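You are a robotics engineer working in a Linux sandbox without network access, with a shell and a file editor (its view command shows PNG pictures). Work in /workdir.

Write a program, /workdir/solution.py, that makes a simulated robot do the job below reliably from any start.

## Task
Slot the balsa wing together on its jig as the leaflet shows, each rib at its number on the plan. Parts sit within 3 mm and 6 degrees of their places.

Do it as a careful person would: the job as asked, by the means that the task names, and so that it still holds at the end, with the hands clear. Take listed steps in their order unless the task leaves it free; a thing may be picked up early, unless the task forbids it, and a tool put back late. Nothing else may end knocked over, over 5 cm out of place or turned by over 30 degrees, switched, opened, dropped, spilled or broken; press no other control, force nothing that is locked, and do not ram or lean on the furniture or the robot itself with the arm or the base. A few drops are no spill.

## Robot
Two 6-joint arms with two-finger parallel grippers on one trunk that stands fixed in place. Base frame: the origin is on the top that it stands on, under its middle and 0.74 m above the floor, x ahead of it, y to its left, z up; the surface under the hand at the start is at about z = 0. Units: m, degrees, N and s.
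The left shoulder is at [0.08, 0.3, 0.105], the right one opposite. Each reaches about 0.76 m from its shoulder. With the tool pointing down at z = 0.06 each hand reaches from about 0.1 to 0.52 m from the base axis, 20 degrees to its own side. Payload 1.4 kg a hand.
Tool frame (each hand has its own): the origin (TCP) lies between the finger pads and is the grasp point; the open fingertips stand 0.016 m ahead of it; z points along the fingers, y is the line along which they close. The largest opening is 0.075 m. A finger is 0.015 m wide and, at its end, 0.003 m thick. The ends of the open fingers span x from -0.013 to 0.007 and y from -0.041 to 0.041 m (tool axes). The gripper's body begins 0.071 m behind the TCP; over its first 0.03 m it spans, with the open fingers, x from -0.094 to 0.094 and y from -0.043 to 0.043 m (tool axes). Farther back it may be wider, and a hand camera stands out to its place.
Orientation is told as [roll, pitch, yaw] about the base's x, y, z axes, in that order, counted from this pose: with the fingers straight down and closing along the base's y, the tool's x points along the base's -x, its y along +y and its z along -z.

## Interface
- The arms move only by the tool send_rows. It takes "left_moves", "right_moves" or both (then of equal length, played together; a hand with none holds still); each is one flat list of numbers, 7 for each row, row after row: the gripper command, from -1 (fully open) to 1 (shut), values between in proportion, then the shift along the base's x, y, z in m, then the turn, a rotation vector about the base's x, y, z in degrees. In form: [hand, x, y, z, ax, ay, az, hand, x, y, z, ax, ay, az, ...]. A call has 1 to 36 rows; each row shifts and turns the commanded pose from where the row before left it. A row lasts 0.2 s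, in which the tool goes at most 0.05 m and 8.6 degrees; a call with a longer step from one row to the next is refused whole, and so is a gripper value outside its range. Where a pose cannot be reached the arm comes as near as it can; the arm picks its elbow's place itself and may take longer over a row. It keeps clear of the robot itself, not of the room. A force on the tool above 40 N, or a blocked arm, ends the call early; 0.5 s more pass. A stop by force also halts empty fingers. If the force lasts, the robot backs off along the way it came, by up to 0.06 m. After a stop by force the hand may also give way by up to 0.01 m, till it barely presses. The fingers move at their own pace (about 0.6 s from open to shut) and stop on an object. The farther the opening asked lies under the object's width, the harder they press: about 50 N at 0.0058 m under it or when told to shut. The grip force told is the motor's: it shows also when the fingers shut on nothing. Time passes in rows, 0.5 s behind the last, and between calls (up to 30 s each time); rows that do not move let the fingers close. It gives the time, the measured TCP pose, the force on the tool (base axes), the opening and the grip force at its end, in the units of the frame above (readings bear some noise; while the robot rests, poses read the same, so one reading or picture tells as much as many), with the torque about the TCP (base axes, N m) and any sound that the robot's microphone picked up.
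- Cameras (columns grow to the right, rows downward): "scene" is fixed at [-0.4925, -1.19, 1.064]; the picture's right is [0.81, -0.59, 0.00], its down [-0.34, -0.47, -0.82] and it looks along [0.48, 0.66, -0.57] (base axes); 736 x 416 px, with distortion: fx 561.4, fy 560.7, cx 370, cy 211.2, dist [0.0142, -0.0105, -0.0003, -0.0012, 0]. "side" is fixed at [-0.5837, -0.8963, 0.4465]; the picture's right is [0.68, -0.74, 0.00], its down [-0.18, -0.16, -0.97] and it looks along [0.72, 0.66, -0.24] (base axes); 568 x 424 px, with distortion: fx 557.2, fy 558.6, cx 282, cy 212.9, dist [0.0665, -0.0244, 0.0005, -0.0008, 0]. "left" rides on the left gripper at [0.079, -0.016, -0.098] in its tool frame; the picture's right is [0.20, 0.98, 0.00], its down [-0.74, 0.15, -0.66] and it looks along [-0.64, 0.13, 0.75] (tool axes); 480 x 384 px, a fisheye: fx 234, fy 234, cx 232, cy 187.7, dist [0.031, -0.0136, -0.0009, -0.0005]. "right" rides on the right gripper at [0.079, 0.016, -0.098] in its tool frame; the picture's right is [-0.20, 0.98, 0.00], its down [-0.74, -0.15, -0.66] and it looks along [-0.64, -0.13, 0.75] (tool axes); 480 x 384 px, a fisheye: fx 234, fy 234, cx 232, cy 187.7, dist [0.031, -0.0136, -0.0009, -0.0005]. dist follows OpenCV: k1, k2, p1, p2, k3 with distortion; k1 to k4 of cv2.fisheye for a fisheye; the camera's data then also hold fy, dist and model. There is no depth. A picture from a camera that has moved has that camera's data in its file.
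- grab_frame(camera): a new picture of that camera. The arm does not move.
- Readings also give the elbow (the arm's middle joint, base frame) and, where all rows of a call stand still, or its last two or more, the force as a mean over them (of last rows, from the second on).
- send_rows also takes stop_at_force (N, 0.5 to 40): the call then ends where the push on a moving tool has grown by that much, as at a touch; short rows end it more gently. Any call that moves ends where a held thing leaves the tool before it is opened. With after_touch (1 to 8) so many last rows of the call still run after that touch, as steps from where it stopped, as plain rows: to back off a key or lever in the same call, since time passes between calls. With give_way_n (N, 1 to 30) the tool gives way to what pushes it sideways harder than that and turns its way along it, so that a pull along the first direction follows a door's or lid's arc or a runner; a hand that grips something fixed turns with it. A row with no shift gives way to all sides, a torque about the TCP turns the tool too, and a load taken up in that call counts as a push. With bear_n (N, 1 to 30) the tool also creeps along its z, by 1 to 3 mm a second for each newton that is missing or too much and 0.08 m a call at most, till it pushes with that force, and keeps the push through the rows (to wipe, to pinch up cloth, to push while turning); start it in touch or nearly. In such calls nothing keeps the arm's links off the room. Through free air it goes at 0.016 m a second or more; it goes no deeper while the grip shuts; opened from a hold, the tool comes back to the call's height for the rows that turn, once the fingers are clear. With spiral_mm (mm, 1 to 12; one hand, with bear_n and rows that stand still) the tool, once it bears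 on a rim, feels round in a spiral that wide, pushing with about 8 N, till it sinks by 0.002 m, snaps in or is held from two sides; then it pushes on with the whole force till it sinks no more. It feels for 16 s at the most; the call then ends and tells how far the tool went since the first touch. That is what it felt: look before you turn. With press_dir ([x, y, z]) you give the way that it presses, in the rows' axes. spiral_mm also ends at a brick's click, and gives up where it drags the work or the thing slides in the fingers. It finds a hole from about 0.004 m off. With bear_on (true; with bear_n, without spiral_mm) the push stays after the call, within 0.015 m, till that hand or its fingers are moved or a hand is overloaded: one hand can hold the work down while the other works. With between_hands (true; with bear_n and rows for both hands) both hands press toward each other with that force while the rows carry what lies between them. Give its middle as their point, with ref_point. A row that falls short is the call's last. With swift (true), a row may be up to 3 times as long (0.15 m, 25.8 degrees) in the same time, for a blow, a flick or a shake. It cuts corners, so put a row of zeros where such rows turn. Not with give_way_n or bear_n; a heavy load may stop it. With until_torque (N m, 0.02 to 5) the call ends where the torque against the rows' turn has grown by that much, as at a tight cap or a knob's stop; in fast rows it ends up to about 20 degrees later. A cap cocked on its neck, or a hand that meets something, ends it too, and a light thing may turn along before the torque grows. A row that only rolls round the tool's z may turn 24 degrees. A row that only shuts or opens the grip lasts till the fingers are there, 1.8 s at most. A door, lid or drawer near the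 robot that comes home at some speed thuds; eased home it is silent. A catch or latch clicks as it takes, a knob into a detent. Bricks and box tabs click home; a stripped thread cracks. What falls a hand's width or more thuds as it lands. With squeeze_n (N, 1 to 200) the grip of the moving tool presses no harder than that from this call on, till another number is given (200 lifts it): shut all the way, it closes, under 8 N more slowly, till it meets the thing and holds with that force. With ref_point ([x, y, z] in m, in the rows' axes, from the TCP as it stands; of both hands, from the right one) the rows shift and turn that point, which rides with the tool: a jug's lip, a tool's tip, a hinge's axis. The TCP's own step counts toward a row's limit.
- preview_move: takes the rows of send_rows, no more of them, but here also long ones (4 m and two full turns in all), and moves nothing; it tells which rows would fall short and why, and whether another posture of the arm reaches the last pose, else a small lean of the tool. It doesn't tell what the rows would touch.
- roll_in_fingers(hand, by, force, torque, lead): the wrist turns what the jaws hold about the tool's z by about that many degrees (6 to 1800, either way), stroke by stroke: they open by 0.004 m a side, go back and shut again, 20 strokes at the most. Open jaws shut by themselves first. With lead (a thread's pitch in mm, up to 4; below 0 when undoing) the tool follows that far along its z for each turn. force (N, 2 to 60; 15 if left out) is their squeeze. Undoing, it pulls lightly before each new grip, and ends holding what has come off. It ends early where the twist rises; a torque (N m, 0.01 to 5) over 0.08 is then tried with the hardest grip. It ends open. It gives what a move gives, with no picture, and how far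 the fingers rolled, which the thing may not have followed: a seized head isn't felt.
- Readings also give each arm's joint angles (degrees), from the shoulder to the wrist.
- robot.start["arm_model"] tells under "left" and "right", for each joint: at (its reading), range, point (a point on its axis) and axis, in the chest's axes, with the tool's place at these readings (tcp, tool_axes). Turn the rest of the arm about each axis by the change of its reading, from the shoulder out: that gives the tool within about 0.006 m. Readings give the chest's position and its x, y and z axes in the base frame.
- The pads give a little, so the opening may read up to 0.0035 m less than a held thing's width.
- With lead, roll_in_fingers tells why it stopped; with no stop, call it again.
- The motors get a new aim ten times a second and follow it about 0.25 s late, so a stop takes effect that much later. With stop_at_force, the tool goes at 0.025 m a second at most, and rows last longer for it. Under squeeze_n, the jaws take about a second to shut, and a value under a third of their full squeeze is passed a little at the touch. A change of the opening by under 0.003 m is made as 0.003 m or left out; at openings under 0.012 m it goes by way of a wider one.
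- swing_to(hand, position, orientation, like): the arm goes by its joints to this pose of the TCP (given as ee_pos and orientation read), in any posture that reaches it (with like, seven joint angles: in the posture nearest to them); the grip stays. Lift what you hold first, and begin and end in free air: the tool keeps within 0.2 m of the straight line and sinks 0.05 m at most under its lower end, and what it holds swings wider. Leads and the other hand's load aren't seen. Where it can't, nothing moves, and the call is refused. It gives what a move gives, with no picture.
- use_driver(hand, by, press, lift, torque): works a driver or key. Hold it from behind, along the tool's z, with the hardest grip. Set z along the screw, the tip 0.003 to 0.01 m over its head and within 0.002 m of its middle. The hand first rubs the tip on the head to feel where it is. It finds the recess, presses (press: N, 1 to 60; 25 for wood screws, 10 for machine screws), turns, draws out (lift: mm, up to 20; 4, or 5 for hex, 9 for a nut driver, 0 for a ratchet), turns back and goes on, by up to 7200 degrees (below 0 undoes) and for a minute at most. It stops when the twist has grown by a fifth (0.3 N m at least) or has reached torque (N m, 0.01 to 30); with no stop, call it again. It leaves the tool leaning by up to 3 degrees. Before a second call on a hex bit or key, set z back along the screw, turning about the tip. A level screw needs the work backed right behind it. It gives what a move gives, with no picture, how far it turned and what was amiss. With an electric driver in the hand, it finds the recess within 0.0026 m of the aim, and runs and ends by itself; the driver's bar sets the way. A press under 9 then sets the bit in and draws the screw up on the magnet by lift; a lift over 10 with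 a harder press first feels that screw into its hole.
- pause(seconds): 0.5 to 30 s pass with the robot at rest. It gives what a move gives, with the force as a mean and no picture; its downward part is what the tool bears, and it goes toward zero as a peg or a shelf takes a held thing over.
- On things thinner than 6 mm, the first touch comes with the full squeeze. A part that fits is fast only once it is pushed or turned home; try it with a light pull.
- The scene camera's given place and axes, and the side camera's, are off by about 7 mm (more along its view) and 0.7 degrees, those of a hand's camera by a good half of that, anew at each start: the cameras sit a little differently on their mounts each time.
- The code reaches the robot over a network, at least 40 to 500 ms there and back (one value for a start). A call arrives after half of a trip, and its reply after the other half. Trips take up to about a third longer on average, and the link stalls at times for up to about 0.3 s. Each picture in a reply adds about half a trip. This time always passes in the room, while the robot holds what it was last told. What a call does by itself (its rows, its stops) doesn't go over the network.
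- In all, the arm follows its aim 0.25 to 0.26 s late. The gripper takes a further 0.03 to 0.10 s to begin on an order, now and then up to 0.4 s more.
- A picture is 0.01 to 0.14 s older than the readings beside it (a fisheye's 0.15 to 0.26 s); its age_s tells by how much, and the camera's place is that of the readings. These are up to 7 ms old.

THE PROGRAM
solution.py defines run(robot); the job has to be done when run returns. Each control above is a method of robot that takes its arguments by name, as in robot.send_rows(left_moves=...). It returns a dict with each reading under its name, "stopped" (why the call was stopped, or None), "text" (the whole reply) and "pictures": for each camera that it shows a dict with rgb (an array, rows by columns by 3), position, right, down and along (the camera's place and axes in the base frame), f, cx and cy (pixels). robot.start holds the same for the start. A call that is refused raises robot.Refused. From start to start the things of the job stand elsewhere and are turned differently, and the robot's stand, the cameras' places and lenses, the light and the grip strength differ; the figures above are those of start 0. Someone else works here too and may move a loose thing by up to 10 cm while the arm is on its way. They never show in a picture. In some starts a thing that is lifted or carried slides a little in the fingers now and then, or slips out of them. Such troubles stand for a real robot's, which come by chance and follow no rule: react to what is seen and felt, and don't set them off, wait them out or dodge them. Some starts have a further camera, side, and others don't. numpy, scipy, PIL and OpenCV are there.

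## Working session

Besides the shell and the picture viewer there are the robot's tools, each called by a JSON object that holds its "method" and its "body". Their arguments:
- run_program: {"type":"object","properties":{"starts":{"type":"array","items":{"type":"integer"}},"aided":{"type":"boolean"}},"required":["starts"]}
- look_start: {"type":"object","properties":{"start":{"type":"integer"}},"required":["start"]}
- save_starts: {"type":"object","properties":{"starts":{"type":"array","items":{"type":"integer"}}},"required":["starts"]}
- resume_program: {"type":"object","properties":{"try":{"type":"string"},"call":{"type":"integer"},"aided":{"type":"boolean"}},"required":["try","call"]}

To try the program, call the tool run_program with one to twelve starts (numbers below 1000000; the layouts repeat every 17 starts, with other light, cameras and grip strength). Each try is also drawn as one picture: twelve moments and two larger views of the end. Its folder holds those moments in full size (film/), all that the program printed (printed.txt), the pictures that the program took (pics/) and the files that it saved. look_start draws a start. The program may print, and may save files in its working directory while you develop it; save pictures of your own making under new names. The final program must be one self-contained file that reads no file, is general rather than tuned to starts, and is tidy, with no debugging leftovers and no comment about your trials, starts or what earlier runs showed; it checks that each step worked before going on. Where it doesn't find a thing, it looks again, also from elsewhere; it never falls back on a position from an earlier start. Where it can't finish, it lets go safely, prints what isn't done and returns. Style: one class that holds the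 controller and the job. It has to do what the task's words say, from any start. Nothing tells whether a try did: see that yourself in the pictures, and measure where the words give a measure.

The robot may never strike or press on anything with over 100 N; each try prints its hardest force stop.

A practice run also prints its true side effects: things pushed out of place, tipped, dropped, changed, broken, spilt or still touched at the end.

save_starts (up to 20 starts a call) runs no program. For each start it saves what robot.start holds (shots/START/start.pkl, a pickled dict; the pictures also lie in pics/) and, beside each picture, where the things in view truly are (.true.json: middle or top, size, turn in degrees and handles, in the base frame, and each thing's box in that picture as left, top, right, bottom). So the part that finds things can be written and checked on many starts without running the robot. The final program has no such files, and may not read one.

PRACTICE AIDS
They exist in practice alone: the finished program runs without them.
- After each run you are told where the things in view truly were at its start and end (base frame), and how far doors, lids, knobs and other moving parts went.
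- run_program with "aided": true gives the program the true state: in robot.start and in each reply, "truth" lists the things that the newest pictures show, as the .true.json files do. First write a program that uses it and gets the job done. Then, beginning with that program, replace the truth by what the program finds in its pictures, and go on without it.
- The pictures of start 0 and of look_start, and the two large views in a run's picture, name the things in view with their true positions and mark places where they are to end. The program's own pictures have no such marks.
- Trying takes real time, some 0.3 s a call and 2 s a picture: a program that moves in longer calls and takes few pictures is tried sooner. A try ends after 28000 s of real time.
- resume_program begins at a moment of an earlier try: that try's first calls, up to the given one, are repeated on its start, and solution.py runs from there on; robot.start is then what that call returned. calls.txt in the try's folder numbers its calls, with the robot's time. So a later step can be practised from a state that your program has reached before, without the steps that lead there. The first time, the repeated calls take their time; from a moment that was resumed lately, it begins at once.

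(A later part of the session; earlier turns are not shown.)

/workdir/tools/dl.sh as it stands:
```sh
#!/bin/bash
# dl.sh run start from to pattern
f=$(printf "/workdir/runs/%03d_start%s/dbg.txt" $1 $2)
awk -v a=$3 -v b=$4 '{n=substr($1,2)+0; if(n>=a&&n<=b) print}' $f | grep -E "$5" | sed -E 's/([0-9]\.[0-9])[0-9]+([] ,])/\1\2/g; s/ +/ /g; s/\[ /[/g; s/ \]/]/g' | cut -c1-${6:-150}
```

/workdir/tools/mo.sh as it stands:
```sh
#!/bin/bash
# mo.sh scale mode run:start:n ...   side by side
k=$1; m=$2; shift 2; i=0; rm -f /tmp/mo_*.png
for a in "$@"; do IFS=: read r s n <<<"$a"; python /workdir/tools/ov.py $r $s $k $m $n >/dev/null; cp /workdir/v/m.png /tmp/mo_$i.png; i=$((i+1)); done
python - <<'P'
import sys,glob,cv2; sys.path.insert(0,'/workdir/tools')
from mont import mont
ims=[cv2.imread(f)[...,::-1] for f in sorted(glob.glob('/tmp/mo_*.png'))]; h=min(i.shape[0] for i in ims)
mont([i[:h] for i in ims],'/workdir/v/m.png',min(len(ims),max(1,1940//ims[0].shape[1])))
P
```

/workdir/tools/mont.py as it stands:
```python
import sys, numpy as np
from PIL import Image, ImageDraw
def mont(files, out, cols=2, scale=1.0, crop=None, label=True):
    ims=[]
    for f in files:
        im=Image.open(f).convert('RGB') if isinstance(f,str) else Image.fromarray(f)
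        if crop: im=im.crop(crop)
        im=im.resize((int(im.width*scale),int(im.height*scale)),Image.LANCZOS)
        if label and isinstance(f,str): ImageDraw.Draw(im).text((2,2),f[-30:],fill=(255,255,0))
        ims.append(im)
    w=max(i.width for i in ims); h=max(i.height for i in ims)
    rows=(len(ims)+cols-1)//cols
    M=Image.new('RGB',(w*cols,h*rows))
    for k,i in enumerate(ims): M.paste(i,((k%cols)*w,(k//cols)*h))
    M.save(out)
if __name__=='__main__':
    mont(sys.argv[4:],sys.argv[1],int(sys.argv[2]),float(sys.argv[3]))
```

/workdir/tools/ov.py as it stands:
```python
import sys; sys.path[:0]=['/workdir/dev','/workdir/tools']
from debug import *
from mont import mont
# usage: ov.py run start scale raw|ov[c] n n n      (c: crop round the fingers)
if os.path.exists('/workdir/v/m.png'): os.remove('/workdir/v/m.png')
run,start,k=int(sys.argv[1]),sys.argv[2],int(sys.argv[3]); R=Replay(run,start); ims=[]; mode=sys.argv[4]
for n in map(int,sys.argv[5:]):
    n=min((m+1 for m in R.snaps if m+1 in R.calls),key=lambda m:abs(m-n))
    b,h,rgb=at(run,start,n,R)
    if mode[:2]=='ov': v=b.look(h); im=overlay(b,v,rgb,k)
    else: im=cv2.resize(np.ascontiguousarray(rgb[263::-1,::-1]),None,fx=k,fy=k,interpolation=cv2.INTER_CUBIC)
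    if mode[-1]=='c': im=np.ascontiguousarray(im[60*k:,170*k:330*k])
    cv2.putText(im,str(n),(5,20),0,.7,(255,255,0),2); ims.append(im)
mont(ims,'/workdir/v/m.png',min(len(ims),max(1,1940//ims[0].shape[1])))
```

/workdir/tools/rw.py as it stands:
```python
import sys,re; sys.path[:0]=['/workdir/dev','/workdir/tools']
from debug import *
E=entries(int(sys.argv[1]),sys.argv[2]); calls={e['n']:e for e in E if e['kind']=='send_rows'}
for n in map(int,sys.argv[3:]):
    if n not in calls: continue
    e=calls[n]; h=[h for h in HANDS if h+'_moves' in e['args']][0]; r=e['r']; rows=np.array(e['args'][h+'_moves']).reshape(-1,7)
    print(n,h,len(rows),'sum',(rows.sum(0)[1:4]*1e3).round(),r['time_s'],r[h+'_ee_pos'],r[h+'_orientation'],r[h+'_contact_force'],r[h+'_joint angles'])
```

{"method": "run_program", "body": {"starts": [138,139,140,141,142,143,144,145,146,147,152,154], "aided": true}}

```text
start 138: the program ran to its end; ended at 1593 s after 815 calls; force stops 0; side effects: none; picture: runs/021_start138/film.png
truly, at the start (base frame, m): number one rib middle [0.388, -0.229, 0.018], turned 180.0 degrees; number two rib middle [0.289, -0.226, 0.018], turned -180.0 degrees; number three rib middle [0.454, -0.224, 0.018], turned 180.0 degrees; number four rib middle [0.223, -0.222, 0.018], turned -180.0 degrees; number five rib middle [0.355, -0.22, 0.018], turned -180.0 degrees; number six rib middle [0.487, -0.217, 0.018], turned -180.0 degrees; number seven rib middle [0.256, -0.215, 0.018], turned -180.0 degrees; number eight rib middle [0.421, -0.213, 0.018], turned -180.0 degrees; number nine rib middle [0.322, -0.211, 0.018], turned -180.0 degrees; main spar middle [0.24, 0.111, 0.019], turned -156.0 degrees; rear spar middle [0.381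, 0.354, 0.018], turned 0.0 degrees; trailing edge strip middle [0.38, 0.472, 0.016], turned 6.0 degrees; leading edge dowel middle [0.383, 0.386, 0.016], turned 0.0 degrees; top spar middle [0.383, 0.42, 0.016], turned 0.0 degrees; wing tip block middle [0.6, -0.244, 0.008], turned 171.0 degrees; black gear middle [0.343, -0.41, 0.019], turned -90.0 degrees
truly, at the end (base frame, m): number one rib middle [0.305, 0.25, 0.024], turned -90.0 degrees; number two rib middle [0.303, 0.21, 0.024], turned -90.0 degrees; number three rib middle [0.301, 0.17, 0.024], turned -90.0 degrees; number four rib middle [0.298, 0.13, 0.024], turned -90.0 degrees; number five rib middle [0.296, 0.09, 0.024], turned -90.0 degrees; number six rib middle [0.294, 0.05, 0.024], turned -90.0 degrees; number seven rib middle [0.292, 0.01, 0.024], turned -90.0 degrees; number eight rib middle [0.289, -0.03, 0.024], turned -90.0 degrees; number nine rib middle [0.287, -0.07, 0.024], turned -90.0 degrees; main spar middle [0.271, 0.087, 0.019], turned -90.0 degrees; rear spar middle [0.317, 0.087, 0.018], turned -90.0 degrees; trailing edge strip middle [0.364, 0.093, 0.016], turned -90.0 degrees; leading edge dowel middle [0.241, 0.094, 0.019], turned -90.0 degrees; top spar middle [0.272, 0.093, 0.033], turned -90.0 degrees; wing tip block middle [0.295, -0.089, 0.02], turned -90.0 degrees; output gear middle [0.288, -0.46, 0.026], turned -90.0 degrees
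The wing is slotted together.
calls 815 sim 1593.0 cpu 114 wall 1271

start 139: the program ran to its end; ended at 1099 s after 578 calls; force stops 0; side effects: none; picture: runs/021_start139/film.png
truly, at the start (base frame, m): number one rib middle [0.388, -0.329, 0.018], turned 180.0 degrees; number two rib middle [0.289, -0.326, 0.018], turned -180.0 degrees; number three rib middle [0.454, -0.324, 0.018], turned 180.0 degrees; number four rib middle [0.223, -0.322, 0.018], turned -180.0 degrees; number five rib middle [0.355, -0.32, 0.018], turned -180.0 degrees; number six rib middle [0.487, -0.317, 0.018], turned -180.0 degrees; number seven rib middle [0.256, -0.315, 0.018], turned -180.0 degrees; number eight rib middle [0.421, -0.313, 0.018], turned -180.0 degrees; number nine rib middle [0.322, -0.311, 0.018], turned -180.0 degrees; main spar middle [0.381, 0.222, 0.019], turned 0.0 degrees; rear spar middle [0.381, 0.254, 0.018], turned 0.0 degrees; trailing edge strip middle [0.38, 0.372, 0.016], turned 6.0 degrees; leading edge dowel middle [0.383, 0.286, 0.016], turned 0.0 degrees; top spar middle [0.383, 0.32, 0.016], turned 0.0 degrees; wing tip block middle [0.452, -0.12, 0.008], turned 4.0 degrees; black gear middle [0.343, -0.51, 0.019], turned -90.0 degrees
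truly, at the end (base frame, m): number one rib middle [0.304, 0.15, 0.024], turned -90.0 degrees; number two rib middle [0.302, 0.11, 0.024], turned -90.0 degrees; number three rib middle [0.3, 0.07, 0.024], turned -90.0 degrees; number four rib middle [0.298, 0.03, 0.024], turned -90.0 degrees; number five rib middle [0.296, -0.01, 0.024], turned -90.0 degrees; number six rib middle [0.294, -0.05, 0.024], turned -90.0 degrees; number seven rib middle [0.291, -0.09, 0.024], turned -90.0 degrees; number eight rib middle [0.289, -0.13, 0.024], turned -90.0 degrees; number nine rib middle [0.287, -0.17, 0.024], turned -90.0 degrees; main spar middle [0.271, -0.013, 0.019], turned -90.0 degrees; rear spar middle [0.317, -0.013, 0.018], turned -90.0 degrees; trailing edge strip middle [0.365, -0.007, 0.016], turned -90.0 degrees; leading edge dowel middle [0.24, -0.007, 0.019], turned -90.0 degrees; top spar middle [0.271, -0.007, 0.033], turned -90.0 degrees; wing tip block middle [0.296, -0.189, 0.02], turned -89.0 degrees; ball bearing middle [0.233, -0.51, 0.017], turned -90.0 degrees
The wing is slotted together.
calls 578 sim 1099.3 cpu 75 wall 930

start 140: the program ran to its end; ended at 1492 s after 664 calls; force stops 0; side effects: none; picture: runs/021_start140/film.png
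truly, at the start (base frame, m): number one rib middle [0.388, -0.229, 0.018], turned 180.0 degrees; number two rib middle [0.289, -0.226, 0.018], turned -180.0 degrees; number three rib middle [0.454, -0.224, 0.018], turned 180.0 degrees; number four rib middle [0.223, -0.222, 0.018], turned -180.0 degrees; number five rib middle [0.355, -0.22, 0.018], turned -180.0 degrees; number six rib middle [0.487, -0.217, 0.018], turned -180.0 degrees; number seven rib middle [0.256, -0.215, 0.018], turned -180.0 degrees; number eight rib middle [0.421, -0.213, 0.018], turned -180.0 degrees; number nine rib middle [0.322, -0.211, 0.018], turned -180.0 degrees; main spar middle [0.278, 0.097, 0.019], turned 154.0 degrees; rear spar middle [0.381, 0.354, 0.018], turned 0.0 degrees; trailing edge strip middle [0.38, 0.472, 0.016], turned 6.0 degrees; leading edge dowel middle [0.383, 0.386, 0.016], turned 0.0 degrees; top spar middle [0.383, 0.42, 0.016], turned 0.0 degrees; wing tip block middle [0.469, -0.053, 0.008], turned -3.0 degrees; black gear middle [0.343, -0.41, 0.019], turned -90.0 degrees
truly, at the end (base frame, m): number one rib middle [0.304, 0.25, 0.024], turned -90.0 degrees; number two rib middle [0.302, 0.21, 0.024], turned -90.0 degrees; number three rib middle [0.3, 0.17, 0.024], turned -90.0 degrees; number four rib middle [0.298, 0.13, 0.024], turned -90.0 degrees; number five rib middle [0.295, 0.09, 0.024], turned -90.0 degrees; number six rib middle [0.293, 0.05, 0.024], turned -90.0 degrees; number seven rib middle [0.291, 0.01, 0.024], turned -90.0 degrees; number eight rib middle [0.289, -0.03, 0.024], turned -90.0 degrees; number nine rib middle [0.287, -0.07, 0.024], turned -90.0 degrees; main spar middle [0.271, 0.087, 0.019], turned -90.0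 degrees; rear spar middle [0.317, 0.087, 0.018], turned -90.0 degrees; trailing edge strip middle [0.365, 0.093, 0.016], turned -90.0 degrees; leading edge dowel middle [0.24, 0.093, 0.019], turned -90.0 degrees; top spar middle [0.271, 0.094, 0.033], turned -90.0 degrees; wing tip block middle [0.295, -0.089, 0.02], turned -90.0 degrees; ball bearing middle [0.233, -0.41, 0.017], turned -90.0 degrees
The wing is slotted together.
calls 664 sim 1492.3 cpu 100 wall 1182

start 141: the program ran to its end; ended at 1302 s after 674 calls; force stops 0; side effects: none; picture: runs/021_start141/film.png
truly, at the start (base frame, m): number one rib middle [0.388, -0.329, 0.018], turned 180.0 degrees; number two rib middle [0.289, -0.326, 0.018], turned -180.0 degrees; number three rib middle [0.454, -0.324, 0.018], turned 180.0 degrees; number four rib middle [0.223, -0.322, 0.018], turned -180.0 degrees; number five rib middle [0.355, -0.32, 0.018], turned -180.0 degrees; number six rib middle [0.487, -0.317, 0.018], turned -180.0 degrees; number seven rib middle [0.256, -0.315, 0.018], turned -180.0 degrees; number eight rib middle [0.421, -0.313, 0.018], turned -180.0 degrees; number nine rib middle [0.322, -0.311, 0.018], turned -180.0 degrees; main spar middle [0.201, 0.088, 0.018], turned -35.0 degrees; rear spar middle [0.383, 0.239, 0.018], turned 1.0 degrees; trailing edge strip middle [0.38, 0.372, 0.016], turned 6.0 degrees; leading edge dowel middle [0.383, 0.286, 0.016], turned 0.0 degrees; top spar middle [0.383, 0.32, 0.016], turned 0.0 degrees; wing tip block middle [0.456, -0.147, 0.008], turned -14.0 degrees; black gear middle [0.343, -0.51, 0.019], turned -90.0 degrees
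truly, at the end (base frame, m): number one rib middle [0.305, 0.15, 0.024], turned -90.0 degrees; number two rib middle [0.303, 0.11, 0.024], turned -90.0 degrees; number three rib middle [0.3, 0.07, 0.024], turned -90.0 degrees; number four rib middle [0.298, 0.03, 0.024], turned -90.0 degrees; number five rib middle [0.296, -0.01, 0.024], turned -90.0 degrees; number six rib middle [0.294, -0.05, 0.024], turned -90.0 degrees; number seven rib middle [0.291, -0.09, 0.024], turned -90.0 degrees; number eight rib middle [0.289, -0.13, 0.024], turned -90.0 degrees; number nine rib middle [0.287, -0.17, 0.024], turned -90.0 degrees; main spar middle [0.271, -0.013, 0.019], turned -90.0 degrees; rear spar middle [0.317, -0.013, 0.018], turned -90.0 degrees; trailing edge strip middle [0.364, -0.007, 0.016], turned -90.0 degrees; leading edge dowel middle [0.241, -0.007, 0.019], turned -90.0 degrees; top spar middle [0.271, -0.007, 0.033], turned -90.0 degrees; wing tip block middle [0.296, -0.189, 0.02], turned -89.0 degrees; ball bearing middle [0.233, -0.51, 0.017], turned -90.0 degrees
The wing is slotted together.
calls 674 sim 1302.5 cpu 119 wall 1137

start 142: the program ran to its end; ended at 591 s after 266 calls; force stops 0; side effects: none; picture: runs/021_start142/film.png
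truly, at the start (base frame, m): number one rib middle [0.388, -0.229, 0.018], turned 180.0 degrees; number two rib middle [0.289, -0.226, 0.018], turned -180.0 degrees; number three rib middle [0.454, -0.224, 0.018], turned 180.0 degrees; number four rib middle [0.223, -0.222, 0.018], turned -180.0 degrees; number five rib middle [0.355, -0.22, 0.018], turned -180.0 degrees; number six rib middle [0.487, -0.217, 0.018], turned -180.0 degrees; number seven rib middle [0.256, -0.215, 0.018], turned -180.0 degrees; number eight rib middle [0.421, -0.213, 0.018], turned -180.0 degrees; number nine rib middle [0.322, -0.211, 0.018], turned -180.0 degrees; main spar middle [0.321, 0.02, 0.019], turned 125.0 degrees; rear spar middle [0.381, 0.354, 0.018], turned 0.0 degrees; trailing edge strip middle [0.38, 0.472, 0.016], turned 6.0 degrees; leading edge dowel middle [0.383, 0.386, 0.016], turned 0.0 degrees; top spar middle [0.383, 0.42, 0.016], turned 0.0 degrees; wing tip block middle [0.477, 0.021, 0.008], turned 4.0 degrees; black gear middle [0.343, -0.41, 0.019], turned -90.0 degrees
truly, at the end (base frame, m): number one rib middle [0.305, 0.25, 0.024], turned -90.0 degrees; number two rib middle [0.244, -0.03, 0.014], turned -13.0 degrees; number three rib middle [0.454, -0.224, 0.018], turned 180.0 degrees; number four rib middle [0.223, -0.222, 0.018], turned -180.0 degrees; number five rib middle [0.355, -0.22, 0.018], turned -180.0 degrees; number six rib middle [0.487, -0.217, 0.018], turned -180.0 degrees; number seven rib middle [0.256, -0.215, 0.018], turned -180.0 degrees; number eight rib middle [0.421, -0.213, 0.018], turned -180.0 degrees; number nine rib middle [0.322, -0.211, 0.018], turned -180.0 degrees; main spar middle [0.271, 0.086, 0.019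], turned -90.0 degrees; rear spar middle [0.317, 0.086, 0.018], turned -90.0 degrees; trailing edge strip middle [0.365, 0.093, 0.016], turned -90.0 degrees; leading edge dowel middle [0.383, 0.386, 0.016], turned 0.0 degrees; top spar middle [0.383, 0.42, 0.016], turned 0.0 degrees; wing tip block middle [0.477, 0.021, 0.008], turned 4.0 degrees; ball bearing middle [0.233, -0.41, 0.017], turned -90.0 degrees
the rib 2 isn't where it was
Not done, for no grip reaches the rib 2. Left to fit: rib 2, rib 3, rib 4, rib 5, rib 6, rib 7, rib 8, rib 9, tip block, dowel, top spar.
calls 266 sim 590.8 cpu 94 wall 566

start 143: the program ran to its end; ended at 1416 s after 702 calls; force stops 0; side effects: none; picture: runs/021_start143/film.png
truly, at the start (base frame, m): number one rib middle [0.388, -0.229, 0.018], turned 180.0 degrees; number two rib middle [0.289, -0.226, 0.018], turned -180.0 degrees; number three rib middle [0.454, -0.224, 0.018], turned 180.0 degrees; number four rib middle [0.223, -0.222, 0.018], turned -180.0 degrees; number five rib middle [0.355, -0.22, 0.018], turned -180.0 degrees; number six rib middle [0.487, -0.217, 0.018], turned -180.0 degrees; number seven rib middle [0.256, -0.215, 0.018], turned -180.0 degrees; number eight rib middle [0.421, -0.213, 0.018], turned -180.0 degrees; number nine rib middle [0.322, -0.211, 0.018], turned -180.0 degrees; main spar middle [0.296, 0.096, 0.019], turned 118.0 degrees; rear spar middle [0.381, 0.354, 0.018], turned 0.0 degrees; trailing edge strip middle [0.38, 0.472, 0.016], turned 6.0 degrees; leading edge dowel middle [0.383, 0.386, 0.016], turned 0.0 degrees; top spar middle [0.383, 0.42, 0.016], turned 0.0 degrees; wing tip block middle [0.465, 0.028, 0.008], turned 3.0 degrees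; black gear middle [0.343, -0.41, 0.019], turned -90.0 degrees
truly, at the end (base frame, m): number one rib middle [0.305, 0.25, 0.024], turned -90.0 degrees; number two rib middle [0.303, 0.21, 0.024], turned -90.0 degrees; number three rib middle [0.3, 0.17, 0.024], turned -90.0 degrees; number four rib middle [0.298, 0.13, 0.024], turned -90.0 degrees; number five rib middle [0.296, 0.09, 0.024], turned -90.0 degrees; number six rib middle [0.293, 0.05, 0.024], turned -90.0 degrees; number seven rib middle [0.291, 0.01, 0.024], turned -90.0 degrees; number eight rib middle [0.289, -0.03, 0.024], turned -90.0 degrees; number nine rib middle [0.287, -0.07, 0.024], turned -90.0 degrees; main spar middle [0.271, 0.087, 0.019], turned -90.0 degrees; rear spar middle [0.317, 0.087, 0.018], turned -90.0 degrees; trailing edge strip middle [0.365, 0.093, 0.016], turned -90.0 degrees; leading edge dowel middle [0.24, 0.093, 0.019], turned -90.0 degrees; top spar middle [0.272, 0.093, 0.033], turned -90.0 degrees; wing tip block middle [0.295, -0.089, 0.02], turned -89.0 degrees; ball bearing middle [0.233, -0.41, 0.017], turned -90.0 degrees
The wing is slotted together.
calls 702 sim 1415.7 cpu 101 wall 1188

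start 144: the program ran to its end; ended at 1312 s after 623 calls; force stops 0; side effects: none; picture: runs/021_start144/film.png
truly, at the start (base frame, m): number one rib middle [0.388, -0.329, 0.018], turned 180.0 degrees; number two rib middle [0.289, -0.326, 0.018], turned -180.0 degrees; number three rib middle [0.454, -0.324, 0.018], turned 180.0 degrees; number four rib middle [0.223, -0.322, 0.018], turned -180.0 degrees; number five rib middle [0.355, -0.32, 0.018], turned -180.0 degrees; number six rib middle [0.487, -0.317, 0.018], turned -180.0 degrees; number seven rib middle [0.256, -0.315, 0.018], turned -180.0 degrees; number eight rib middle [0.421, -0.313, 0.018], turned -180.0 degrees; number nine rib middle [0.322, -0.311, 0.018], turned -180.0 degrees; main spar middle [0.233, 0.01, 0.019], turned -19.0 degrees; rear spar middle [0.381, 0.254, 0.018], turned 0.0 degrees; trailing edge strip middle [0.38, 0.372, 0.016], turned 6.0 degrees; leading edge dowel middle [0.383, 0.286, 0.016], turned 0.0 degrees; top spar middle [0.383, 0.32, 0.016], turned 0.0 degrees; wing tip block middle [0.454, 0.023, 0.008], turned -11.0 degrees; black gear middle [0.343, -0.51, 0.019], turned -90.0 degrees
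truly, at the end (base frame, m): number one rib middle [0.304, 0.15, 0.024], turned -90.0 degrees; number two rib middle [0.302, 0.11, 0.024], turned -90.0 degrees; number three rib middle [0.3, 0.07, 0.024], turned -90.0 degrees; number four rib middle [0.297, 0.03, 0.024], turned -90.0 degrees; number five rib middle [0.295, -0.01, 0.024], turned -90.0 degrees; number six rib middle [0.293, -0.05, 0.024], turned -90.0 degrees; number seven rib middle [0.291, -0.09, 0.024], turned -90.0 degrees; number eight rib middle [0.288, -0.13, 0.024], turned -90.0 degrees; number nine rib middle [0.286, -0.17, 0.024], turned -90.0 degrees; main spar middle [0.271, -0.013, 0.019], turned -90.0 degrees; rear spar middle [0.317, -0.013, 0.018], turned -90.0 degrees; trailing edge strip middle [0.365, -0.007, 0.016], turned -90.0 degrees; leading edge dowel middle [0.24, -0.007, 0.019], turned -90.0 degrees; top spar middle [0.271, -0.006, 0.033], turned -90.0 degrees; wing tip block middle [0.296, -0.189, 0.02], turned -89.0 degrees; brass gear middle [0.288, -0.51, 0.019], turned -90.0 degrees
The wing is slotted together.
calls 623 sim 1311.9 cpu 88 wall 1090

start 145: the program ran to its end; ended at 1270 s after 648 calls; force stops 0; side effects: none; picture: runs/021_start145/film.png
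truly, at the start (base frame, m): number one rib middle [0.388, -0.229, 0.018], turned 180.0 degrees; number two rib middle [0.289, -0.226, 0.018], turned -180.0 degrees; number three rib middle [0.454, -0.224, 0.018], turned 180.0 degrees; number four rib middle [0.223, -0.222, 0.018], turned -180.0 degrees; number five rib middle [0.355, -0.22, 0.018], turned -180.0 degrees; number six rib middle [0.487, -0.217, 0.018], turned -180.0 degrees; number seven rib middle [0.256, -0.215, 0.018], turned -180.0 degrees; number eight rib middle [0.421, -0.213, 0.018], turned -180.0 degrees; number nine rib middle [0.322, -0.211, 0.018], turned -180.0 degrees; main spar middle [0.292, 0.214, 0.019], turned 13.0 degrees; rear spar middle [0.381, 0.354, 0.018], turned 0.0 degrees; trailing edge strip middle [0.38, 0.472, 0.016], turned 6.0 degrees; leading edge dowel middle [0.383, 0.386, 0.016], turned 0.0 degrees; top spar middle [0.383, 0.42, 0.016], turned 0.0 degrees; wing tip block middle [0.454, 0.011, 0.008], turned 0.0 degrees; black gear middle [0.343, -0.41, 0.019], turned -90.0 degrees
truly, at the end (base frame, m): number one rib middle [0.304, 0.25, 0.024], turned -90.0 degrees; number two rib middle [0.302, 0.21, 0.024], turned -90.0 degrees; number three rib middle [0.3, 0.17, 0.024], turned -90.0 degrees; number four rib middle [0.298, 0.13, 0.024], turned -90.0 degrees; number five rib middle [0.295, 0.09, 0.024], turned -90.0 degrees; number six rib middle [0.293, 0.05, 0.024], turned -90.0 degrees; number seven rib middle [0.291, 0.01, 0.024], turned -90.0 degrees; number eight rib middle [0.289, -0.03, 0.024], turned -90.0 degrees; number nine rib middle [0.287, -0.07, 0.024], turned -90.0 degrees; main spar middle [0.271, 0.087, 0.019], turned -90.0 degrees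; rear spar middle [0.317, 0.087, 0.018], turned -90.0 degrees; trailing edge strip middle [0.365, 0.093, 0.016], turned -90.0 degrees; leading edge dowel middle [0.24, 0.094, 0.019], turned -90.0 degrees; top spar middle [0.271, 0.093, 0.033], turned -90.0 degrees; wing tip block middle [0.296, -0.089, 0.02], turned -90.0 degrees; ball bearing middle [0.233, -0.41, 0.017], turned -90.0 degrees
The wing is slotted together.
calls 648 sim 1270.0 cpu 91 wall 1080

start 146: the program ran to its end; ended at 1748 s after 830 calls; force stops 0; side effects: none; picture: runs/021_start146/film.png
truly, at the start (base frame, m): number one rib middle [0.388, -0.329, 0.018], turned 180.0 degrees; number two rib middle [0.289, -0.326, 0.018], turned -180.0 degrees; number three rib middle [0.454, -0.324, 0.018], turned 180.0 degrees; number four rib middle [0.223, -0.322, 0.018], turned -180.0 degrees; number five rib middle [0.355, -0.32, 0.018], turned -180.0 degrees; number six rib middle [0.487, -0.317, 0.018], turned -180.0 degrees; number seven rib middle [0.256, -0.315, 0.018], turned -180.0 degrees; number eight rib middle [0.421, -0.313, 0.018], turned -180.0 degrees; number nine rib middle [0.322, -0.311, 0.018], turned -180.0 degrees; main spar middle [0.287, -0.032, 0.019], turned -78.0 degrees; rear spar middle [0.381, 0.254, 0.018], turned 0.0 degrees; trailing edge strip middle [0.38, 0.372, 0.016], turned 6.0 degrees; leading edge dowel middle [0.383, 0.286, 0.016], turned 0.0 degrees; top spar middle [0.383, 0.32, 0.016], turned 0.0 degrees; wing tip block middle [0.598, -0.3, 0.008], turned -89.0 degrees; black gear middle [0.343, -0.51, 0.019], turned -90.0 degrees
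truly, at the end (base frame, m): number one rib middle [0.305, 0.15, 0.024], turned -90.0 degrees; number two rib middle [0.303, 0.11, 0.024], turned -90.0 degrees; number three rib middle [0.3, 0.07, 0.024], turned -90.0 degrees; number four rib middle [0.298, 0.03, 0.024], turned -90.0 degrees; number five rib middle [0.296, -0.01, 0.024], turned -90.0 degrees; number six rib middle [0.294, -0.05, 0.024], turned -90.0 degrees; number seven rib middle [0.291, -0.09, 0.024], turned -90.0 degrees; number eight rib middle [0.289, -0.13, 0.024], turned -90.0 degrees; number nine rib middle [0.287, -0.17, 0.024], turned -90.0 degrees; main spar middle [0.271, -0.013, 0.019], turned -90.0 degrees; rear spar middle [0.317, -0.013, 0.018], turned -90.0 degrees; trailing edge strip middle [0.364, -0.007, 0.016], turned -90.0 degrees; leading edge dowel middle [0.24, -0.007, 0.019], turned -90.0 degrees; top spar middle [0.271, -0.007, 0.033], turned -90.0 degrees; wing tip block middle [0.295, -0.189, 0.02], turned -90.0 degrees; ball bearing middle [0.233, -0.51, 0.017], turned -90.0 degrees
the right arm stopped: stopped in row 8 (right hand): the held thing left the tool; the commanded pose is now the measured one
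The wing is slotted together.
calls 830 sim 1747.9 cpu 174 wall 1427

start 147: the program ran to its end; ended at 1122 s after 616 calls; force stops 0; side effects: none; picture: runs/021_start147/film.png
truly, at the start (base frame, m): number one rib middle [0.388, -0.329, 0.018], turned 180.0 degrees; number two rib middle [0.289, -0.326, 0.018], turned -180.0 degrees; number three rib middle [0.454, -0.324, 0.018], turned 180.0 degrees; number four rib middle [0.223, -0.322, 0.018], turned -180.0 degrees; number five rib middle [0.355, -0.32, 0.018], turned -180.0 degrees; number six rib middle [0.487, -0.317, 0.018], turned -180.0 degrees; number seven rib middle [0.256, -0.315, 0.018], turned -180.0 degrees; number eight rib middle [0.421, -0.313, 0.018], turned -180.0 degrees; number nine rib middle [0.322, -0.311, 0.018], turned -180.0 degrees; main spar middle [0.381, 0.222, 0.019], turned 0.0 degrees; rear spar middle [0.381, 0.254, 0.018], turned 0.0 degrees; trailing edge strip middle [0.38, 0.372, 0.016], turned 6.0 degrees; leading edge dowel middle [0.383, 0.286, 0.016], turned 0.0 degrees; top spar middle [0.383, 0.32, 0.016], turned 0.0 degrees; wing tip block middle [0.451, -0.07, 0.008], turned 160.0 degrees; black gear middle [0.343, -0.51, 0.019], turned -90.0 degrees
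truly, at the end (base frame, m): number one rib middle [0.304, 0.15, 0.024], turned -90.0 degrees; number two rib middle [0.302, 0.11, 0.024], turned -90.0 degrees; number three rib middle [0.3, 0.07, 0.024], turned -90.0 degrees; number four rib middle [0.298, 0.03, 0.024], turned -90.0 degrees; number five rib middle [0.295, -0.01, 0.024], turned -90.0 degrees; number six rib middle [0.293, -0.05, 0.024], turned -90.0 degrees; number seven rib middle [0.291, -0.09, 0.024], turned -90.0 degrees; number eight rib middle [0.289, -0.13, 0.024], turned -90.0 degrees; number nine rib middle [0.287, -0.17, 0.024], turned -90.0 degrees; main spar middle [0.271, -0.013, 0.019], turned -90.0 degrees; rear spar middle [0.317, -0.013, 0.018], turned -90.0 degrees; trailing edge strip middle [0.365, -0.007, 0.016], turned -90.0 degrees; leading edge dowel middle [0.24, -0.006, 0.019], turned -90.0 degrees; top spar middle [0.271, -0.007, 0.033], turned -90.0 degrees; wing tip block middle [0.296, -0.189, 0.02], turned -91.0 degrees; ball bearing middle [0.233, -0.51, 0.017], turned -90.0 degrees
The wing is slotted together.
calls 616 sim 1122.3 cpu 76 wall 964

start 152: the program ran to its end; ended at 1477 s after 732 calls; force stops 0; side effects: none; picture: runs/021_start152/film.png
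truly, at the start (base frame, m): number one rib middle [0.388, -0.229, 0.018], turned 180.0 degrees; number two rib middle [0.289, -0.226, 0.018], turned -180.0 degrees; number three rib middle [0.454, -0.224, 0.018], turned 180.0 degrees; number four rib middle [0.223, -0.222, 0.018], turned -180.0 degrees; number five rib middle [0.355, -0.22, 0.018], turned -180.0 degrees; number six rib middle [0.487, -0.217, 0.018], turned -180.0 degrees; number seven rib middle [0.256, -0.215, 0.018], turned -180.0 degrees; number eight rib middle [0.421, -0.213, 0.018], turned -180.0 degrees; number nine rib middle [0.322, -0.211, 0.018], turned -180.0 degrees; main spar middle [0.244, 0.065, 0.019], turned -131.0 degrees; rear spar middle [0.384, 0.341, 0.018], turned 1.0 degrees; trailing edge strip middle [0.38, 0.472, 0.016], turned 6.0 degrees; leading edge dowel middle [0.383, 0.386, 0.016], turned 0.0 degrees; top spar middle [0.383, 0.42, 0.016], turned 0.0 degrees; wing tip block middle [0.428, -0.057, 0.008], turned 179.0 degrees; black gear middle [0.343, -0.41, 0.019], turned -90.0 degrees
truly, at the end (base frame, m): number one rib middle [0.305, 0.25, 0.024], turned -90.0 degrees; number two rib middle [0.303, 0.21, 0.024], turned -90.0 degrees; number three rib middle [0.3, 0.17, 0.024], turned -90.0 degrees; number four rib middle [0.298, 0.13, 0.024], turned -90.0 degrees; number five rib middle [0.296, 0.09, 0.024], turned -90.0 degrees; number six rib middle [0.294, 0.05, 0.024], turned -90.0 degrees; number seven rib middle [0.292, 0.01, 0.024], turned -90.0 degrees; number eight rib middle [0.289, -0.03, 0.024], turned -90.0 degrees; number nine rib middle [0.287, -0.07, 0.024], turned -90.0 degrees; main spar middle [0.271, 0.087, 0.019], turned -90.0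 degrees; rear spar middle [0.317, 0.087, 0.018], turned -90.0 degrees; trailing edge strip middle [0.365, 0.093, 0.016], turned -90.0 degrees; leading edge dowel middle [0.24, 0.094, 0.019], turned -90.0 degrees; top spar middle [0.271, 0.094, 0.033], turned -90.0 degrees; wing tip block middle [0.296, -0.089, 0.02], turned -89.0 degrees; ball bearing middle [0.233, -0.41, 0.017], turned -90.0 degrees
The wing is slotted together.
calls 732 sim 1476.5 cpu 113 wall 1208

start 154: the program ran to its end; ended at 1282 s after 631 calls; force stops 0; side effects: none; picture: runs/021_start154/film.png
truly, at the start (base frame, m): number one rib middle [0.388, -0.329, 0.018], turned 180.0 degrees; number two rib middle [0.289, -0.326, 0.018], turned -180.0 degrees; number three rib middle [0.454, -0.324, 0.018], turned 180.0 degrees; number four rib middle [0.223, -0.322, 0.018], turned -180.0 degrees; number five rib middle [0.355, -0.32, 0.018], turned -180.0 degrees; number six rib middle [0.487, -0.317, 0.018], turned -180.0 degrees; number seven rib middle [0.256, -0.315, 0.018], turned -180.0 degrees; number eight rib middle [0.421, -0.313, 0.018], turned -180.0 degrees; number nine rib middle [0.322, -0.311, 0.018], turned -180.0 degrees; main spar middle [0.357, 0.058, 0.019], turned -82.0 degrees; rear spar middle [0.381, 0.254, 0.018], turned 0.0 degrees; trailing edge strip middle [0.38, 0.372, 0.016], turned 6.0 degrees; leading edge dowel middle [0.383, 0.286, 0.016], turned 0.0 degrees; top spar middle [0.383, 0.32, 0.016], turned 0.0 degrees; wing tip block middle [0.476, -0.012, 0.008], turned -5.0 degrees; black gear middle [0.343, -0.51, 0.019], turned -90.0 degrees
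truly, at the end (base frame, m): number one rib middle [0.305, 0.15, 0.024], turned -90.0 degrees; number two rib middle [0.303, 0.11, 0.024], turned -90.0 degrees; number three rib middle [0.3, 0.07, 0.024], turned -90.0 degrees; number four rib middle [0.298, 0.03, 0.024], turned -90.0 degrees; number five rib middle [0.296, -0.01, 0.024], turned -90.0 degrees; number six rib middle [0.294, -0.05, 0.024], turned -90.0 degrees; number seven rib middle [0.292, -0.09, 0.024], turned -90.0 degrees; number eight rib middle [0.289, -0.13, 0.024], turned -90.0 degrees; number nine rib middle [0.287, -0.17, 0.024], turned -90.0 degrees; main spar middle [0.271, -0.013, 0.019], turned -90.0 degrees; rear spar middle [0.317, -0.013, 0.018], turned -90.0 degrees; trailing edge strip middle [0.365, -0.007, 0.016], turned -90.0 degrees; leading edge dowel middle [0.241, -0.007, 0.019], turned -90.0 degrees; top spar middle [0.272, -0.007, 0.033], turned -90.0 degrees; wing tip block middle [0.296, -0.189, 0.02], turned -90.0 degrees; brass gear middle [0.288, -0.51, 0.019], turned -90.0 degrees
The wing is slotted together.
calls 631 sim 1281.5 cpu 94 wall 1097
```

```bash
cd /workdir; python tools/ev.py 21; tools/dl.sh 21 142 190 999 "plan|TROUBLE|gap|state|lowered|down|handover|held|shows" 170 | cut -c1-190; tools/dl.sh 21 146 0 999 "plan|TROUBLE" 170 | cut -c1-150
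```

```text
138
139
140
141
142
143
144
145
146
   [532] STOP stopped in row 8 (right hand): the held thing left the tool; the commanded pose is now the
   [527-543] rib 9 [0.322, -0.311, 0.018] -> [0.32, -0.267, 0.014] yaw 90.0 tilt 97
147
152
   [30-188] wing leaflet [0.593, 0.082, 0.133] -> [0.594, -0.054, 0.133] yaw -72.0 tilt 0
154
[192] shows rib 1 57 58 56 0 608
[192] held [0.1 0. -0.0 0.2 -0.0 -0.0]
[195] shows rib 1 51 50 56 0 594
[196] down 18.3 [0.3 -0.7 18.6 0.0 -1.6 0.2] lean [-0.5 0.3 -0.1] 0.8
[197] down 17.6 [-1.5 -0.2 17.2 -0.0 -1.4 0.3] lean [-0.0 0.5 -0.2] 1.2
[198] down 16.9 [-0.4 0.2 17.8 -0.0 -1.6 0.2] lean [-0.2 0.3 -0.3] 0.0
[199] down 14.5 [-0.8 0.1 14.7 -0.0 -1.4 -0.0] lean [-0.1 0.3 -0.3] 0.8
[200] down 11.4 [-0.4 0.4 11.0 -0.0 -1.4 0.0] lean [-0.2 0.1 -0.3] -0.8
[201] down 7.8 [-0.5 -0.1 6.4 -0.0 -1.4 -0.0] lean [-0.3 0.1 -0.3] -0.8
[202] down 3.1 [-0.5 0.0 3.2 -0.0 -1.1 0.0] lean [-0.3 0.1 -0.4] -0.5
[203] down -0.1 [0.5 -0.1 0.7 -0.0 -0.0 0.0] lean [-0.5 0.2 -0.4] -0.5
[204] down -2.6 [0.2 0.3 -0.8 -0.2 -0.3 0.0] lean [-0.7 0.0 -0.4] 6.6
[205] down -4.1 [0.1 0.1 -1.1 -0.1 -0.2 0.0] lean [-0.7 -0.0 -0.4] 9.6
[205] lowered -1.1 probe [0. 0. 0.] part [0.2 0.0 -1.2 -0.1 -0.2 0.0] in hand [0.1 0.0 -0.1 0.4 -0.1 0.0]
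[206] down -1.6 [0.0 -0.0 -0.7 -0.1 -0.2 -0.0] lean [-0.8 0. -0.4] 3.3
[212] shows rib 1 41 42 110 0 1950
[212] state rib 1 [0.1 0.2 -0.8 0.0 -0.2 -0.2] 1.1 0.7 truth (array([0.5, 0.5, 0.]), -90.0, 0, [0.0, 0.0])
[212] state rib 1 [0.1 0.2 -0.8 0.0 -0.2 -0.2] 1.1 0.7 truth (array([0.5, 0.5, 0.]), -90.0, 0, [0.0, 0.0])
[212] state rib 2 [17.7 -404.6 -5.8 -0.3 0.5 -89.9] 562.8 169.3 truth (array([-13.2, -435.5 , -6.]), -180.0, 0, [0.0, 0.0])
[212] plan rib 2 right grip 13 fetch [0 0] 0.0 direct 3.2 (array([235.4, -4.8, 12.]), -90)
[217] shows rib 2 63 64 85 0 1001
[220] shows rib 2 59 59 137 0 1820
[222] gap 2.5
[226] shows rib 2 70 68 83 0 1026
[226] held [-0.2 0.0 -0.0 0.5 -0.0 -0.]
[229] shows rib 2 56 55 83 0 1003
[230] down 7.3 [-0.0 0.1 7.2 -0.1 -0.1 -0.0] lean [0.0 -0.0 0.0] -0.7
[231] down 4.0 [0.1 -0.2 2.9 -0.1 -0.1 -0.0] lean [-0.0 0.0 0.0] -0.8
[232] down -0.3 [-0.5 -0.7 0.4 -0.1 -0.0 0.1] lean [0.2 0.4 0.0] 1.0
[233] down -2.8 [-0.3 -1. -0.2 -0.1 -0.1 0.1] lean [0.4 0.9 -0.0] 3.5
[234] down -3.5 [-0.4 -1.1 -0.4 -0.0 -0.1 0.0] lean [0.6 1.5 -0.0] 6.5
[234] lowered -0.4 probe [0. 0. 0.] part [1.1 -0.3 -0.4 0.1 -0.0 0.0] in hand [-0.1 0.1 -0.1 0.9 -0.0 -0.0]
[235] down -0.9 [-0. -0. 0.0 -0.3 -0.0 0.0] lean [0.6 1.5 -0.0] 4.5
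[241] shows rib 2 4 17 143 73 1992
[241] shows rib 2 4 19 143 71 1989
[241] shows rib 2 4 4 142 71 1991
[241] TROUBLE the rib 2 isn't where it was
[265] state rib 2 [333.2 -270.0 -2.7 -45.0 -28.2 70.9] 459.2 336.5 truth (array([-58.2, -239.5 , -10.]), -13.0, 90, [0.0, 0.0])
[66] plan main spar right grip 13 fetch [0 0] 0.0 direct 0.0 None
[104] plan rear spar left grip 22 fetch [0 0] 0.3 direct 0.3 None
[138] plan trailing edge left grip 3 fetch [0 0] 0.3 direct 0.3 None
[172] plan rib 1 right grip 15 fetch [0 0] 1.2 direct 1.2 None
[215] plan rib 2 right grip 2 fetch [0 0] 1.1 direct 1.1 None
[246] plan rib 3 right grip 10 fetch [0 0] 2.5 direct 49.6 (array([238.5, 14.4, 12.]), -89)
[281] plan rib 3 left grip 4 fetch [0 0] 0.0 direct 0.0 None
[314] plan rib 4 right grip 4 fetch [0 0] 0.1 direct 0.1 None
[347] plan rib 5 right grip 4 fetch [0 0] 0.0 direct 0.0 None
[380] plan rib 6 right grip 10 fetch [0 0] 4.0 direct 98.4 (array([180.9, -73.2, 0.]), -89)
[415] plan rib 6 left grip 3 fetch [0 0] 0.2 direct 0.2 None
[452] plan rib 7 right grip 4 fetch [0 0] 0.0 direct 0.0 None
[485] plan rib 8 right grip 4 fetch [0 0] 0.0 direct 0.0 None
[519] plan rib 9 right grip 4 fetch [0 0] 0.0 direct 0.0 None
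[532] TROUBLE the right arm stopped: stopped in row 8 (right hand): the held thing left the tool; the commanded pose is now the measured one
[536] TROUBLE the right arm stopped: stopped in row 8 (right hand): the held thing left the tool; the commanded pose is now the measured one
[630] plan rib 9 right grip 12 fetch [0 0] 0.8 direct 6.1 (array([278.5 , -303.2, 13.2]), -89)
[660] plan rib 9 right grip 3 fetch [0 0] 0.3 direct 0.3 None
[692] plan tip block right grip 1 fetch [0 0] 2.3 direct 2.3 None
[726] plan dowel left grip 4 fetch [0 0] 0.0 direct 0.0 None
[761] plan top spar left grip 4 fetch [0 0] 0.0 direct 0.0 None
```

```bash
cd /workdir && python tools/rw.py 21 142 235 236 237 238 239 240 | cut -c1-250; tools/dl.sh 21 142 241 999 "cand rib" 170 | cut -c1-120 | sort -k1,1 -k5,5gr | awk '{c[$1]++; if(c[$1]<=9) print}'; tools/mo.sh 1 raw 21:142:229 21:142:241 21:142:265
```

```text
235 right 6 sum [0. 1. 3.] 495.9 [0.2376, -0.0227, 0.0386] [0.7, -0.1, 88.5] [0.9, 0.9, 4.5] [60.6, 23.6, 0.0, 95.8, 60.8, 89.3, -27.9]
236 right 1 sum [-1. -2.  1.] 496.8 [0.2376, -0.023, 0.0388] [0.7, -0.2, 88.5] [-1.4, -1.0, 0.7] [60.6, 23.4, 0.0, 95.9, 60.8, 89.3, -27.9]
237 right 3 sum [0. 0. 0.] 498.3 [0.2376, -0.0231, 0.0387] [0.7, -0.2, 88.5] [-0.9, 0.3, 2.0] [60.6, 23.5, 0.0, 96.0, 60.8, 89.3, -27.9]
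238 right 4 sum [ 1. -0. 20.] 499.8 [0.2386, -0.0226, 0.0561] [0.7, -0.1, 88.4] [-0.3, 0.3, -2.2] [60.5, 22.8, 0.0, 92.8, 64.6, 89.3, -28.0]
239 right 1 sum [ 1.  0. 13.] 500.7 [0.2403, -0.0208, 0.0694] [0.6, -0.4, 88.3] [-0.3, 0.2, -1.8] [60.4, 22.5, 0.0, 90.1, 67.3, 89.3, -28.0]
240 right 14 sum [-12.  33.  19.] 504.5 [0.2265, 0.0121, 0.0916] [0.5, -0.6, 29.2] [-2.9, -3.3, 0.2] [58.3, 26.1, 0.0, 79.9, 73.3, 89.9, 29.2]
[263] cand rib 2 1.2 [601. -68. 9.] 73 0.3 49 15 235
[263] cand rib 2 -5.3 [248. -55. -1.] 81 0.1 44 1 533
[263] cand rib 2 -6.3 [591. -86. 13.] 65 0.2 46 32 264
[263] cand rib 2 -7.3 [611. -64. 7.] 76 0.2 50 24 385
[263] cand rib 2 -8.6 [612. -37. 4.] -113 0.3 49 59 311
[263] cand rib 2 -12.3 [602. -81. 10.] 66 0.1 44 42 361
[263] cand rib 2 -16.6 [234. -8. 5.] -91 0.2 79 96 2427
[263] cand rib 2 -19.0 [230. -16. 9.] -90 0.2 145 109 2874
[263] cand rib 2 -21.5 [234. -9. 5.] -91 0.2 82 103 2531
[265] cand rib 2 4.2 [601. -68. 9.] 74 0.3 56 14 218
[265] cand rib 2 2.2 [579. -79. 24.] 65 0.3 48 11 236
```

View /workdir/v/m.png

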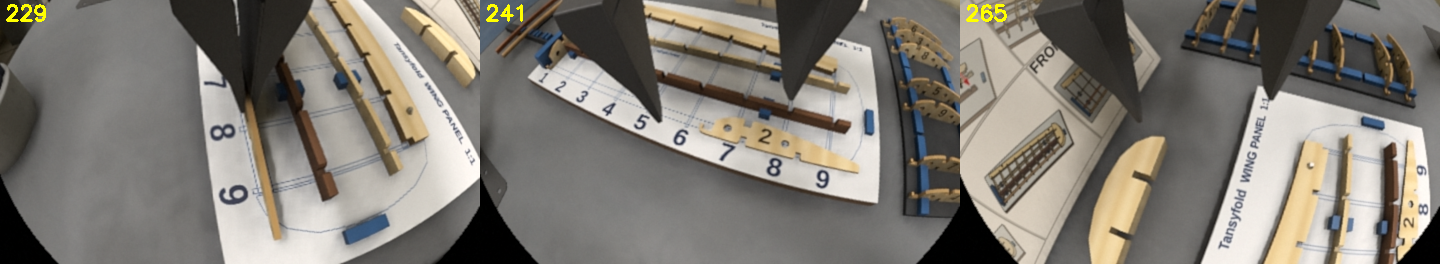

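```bash
cd /workdir && cat tools/t24.py; tools/dl.sh 21 142 242 264 "look" 60 | cut -c1-60; tools/mo.sh 1 raw $(tools/dl.sh 21 142 242 264 "look" 60 | sed 's/^\[\([0-9]*\)\].*/21:142:\1/')
```

```text
import sys,re,io; sys.path[:0]=['/workdir/dev','/workdir/tools']
from debug import *
for a in sys.argv[1:]:
    run,st,n0,n1,name=a.split(':')
    R=Replay(int(run),st); N=[n for n in range(int(n0),int(n1)+1) if R.calls[n]['kind']=='grab_frame']; views=[]
    for n in N:
        b,h,_=at(0,0,n,R); b.out=io.StringIO(); views.append(b.look(h))
    b.out=io.StringIO(); t=time.process_time(); ok=b.spot(name,views); T=R.truth[TRUE[name]]
    L=sorted((l for l in b.out.getvalue().splitlines() if 'slide' not in l),key=lambda l:-float(l.split(name)[1].split()[0]))
    print(a,ok,b.vs_truth(name),ok and Rotation.from_matrix(b.where(name)[:3,:3]).as_euler('xyz',True),T['yaw'],T['tilt'],round(time.process_time()-t),*L[:4],sep='\n   ')
[248] look l ji:67/377 le:67/78 rira:50/242 masp:76/233 resp
[250] look l ji:84/147 le:62/81 masp:56/139 resp:30/106! tre
[252] look l stra:61/117 le:70/81 ji:61/306s3 masp:51/76 res
[254] look l stra:42/402 le:72/78 ji:78/199 masp:31/27! resp
[257] look r ji:77/247 ri:61/78 rira:52/293 masp:76/197 resp
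[259] look r rira:58/167 ri:67/81 ji:65/234 masp:47/73 resp:
[261] look r rira:51/434 ri:67/80 ri3:66/64 ri4:56/100 ri5:6
[263] look r rira:56/281 ri:72/79 ri3:36/55! ri5:63/78 ri6:4
```

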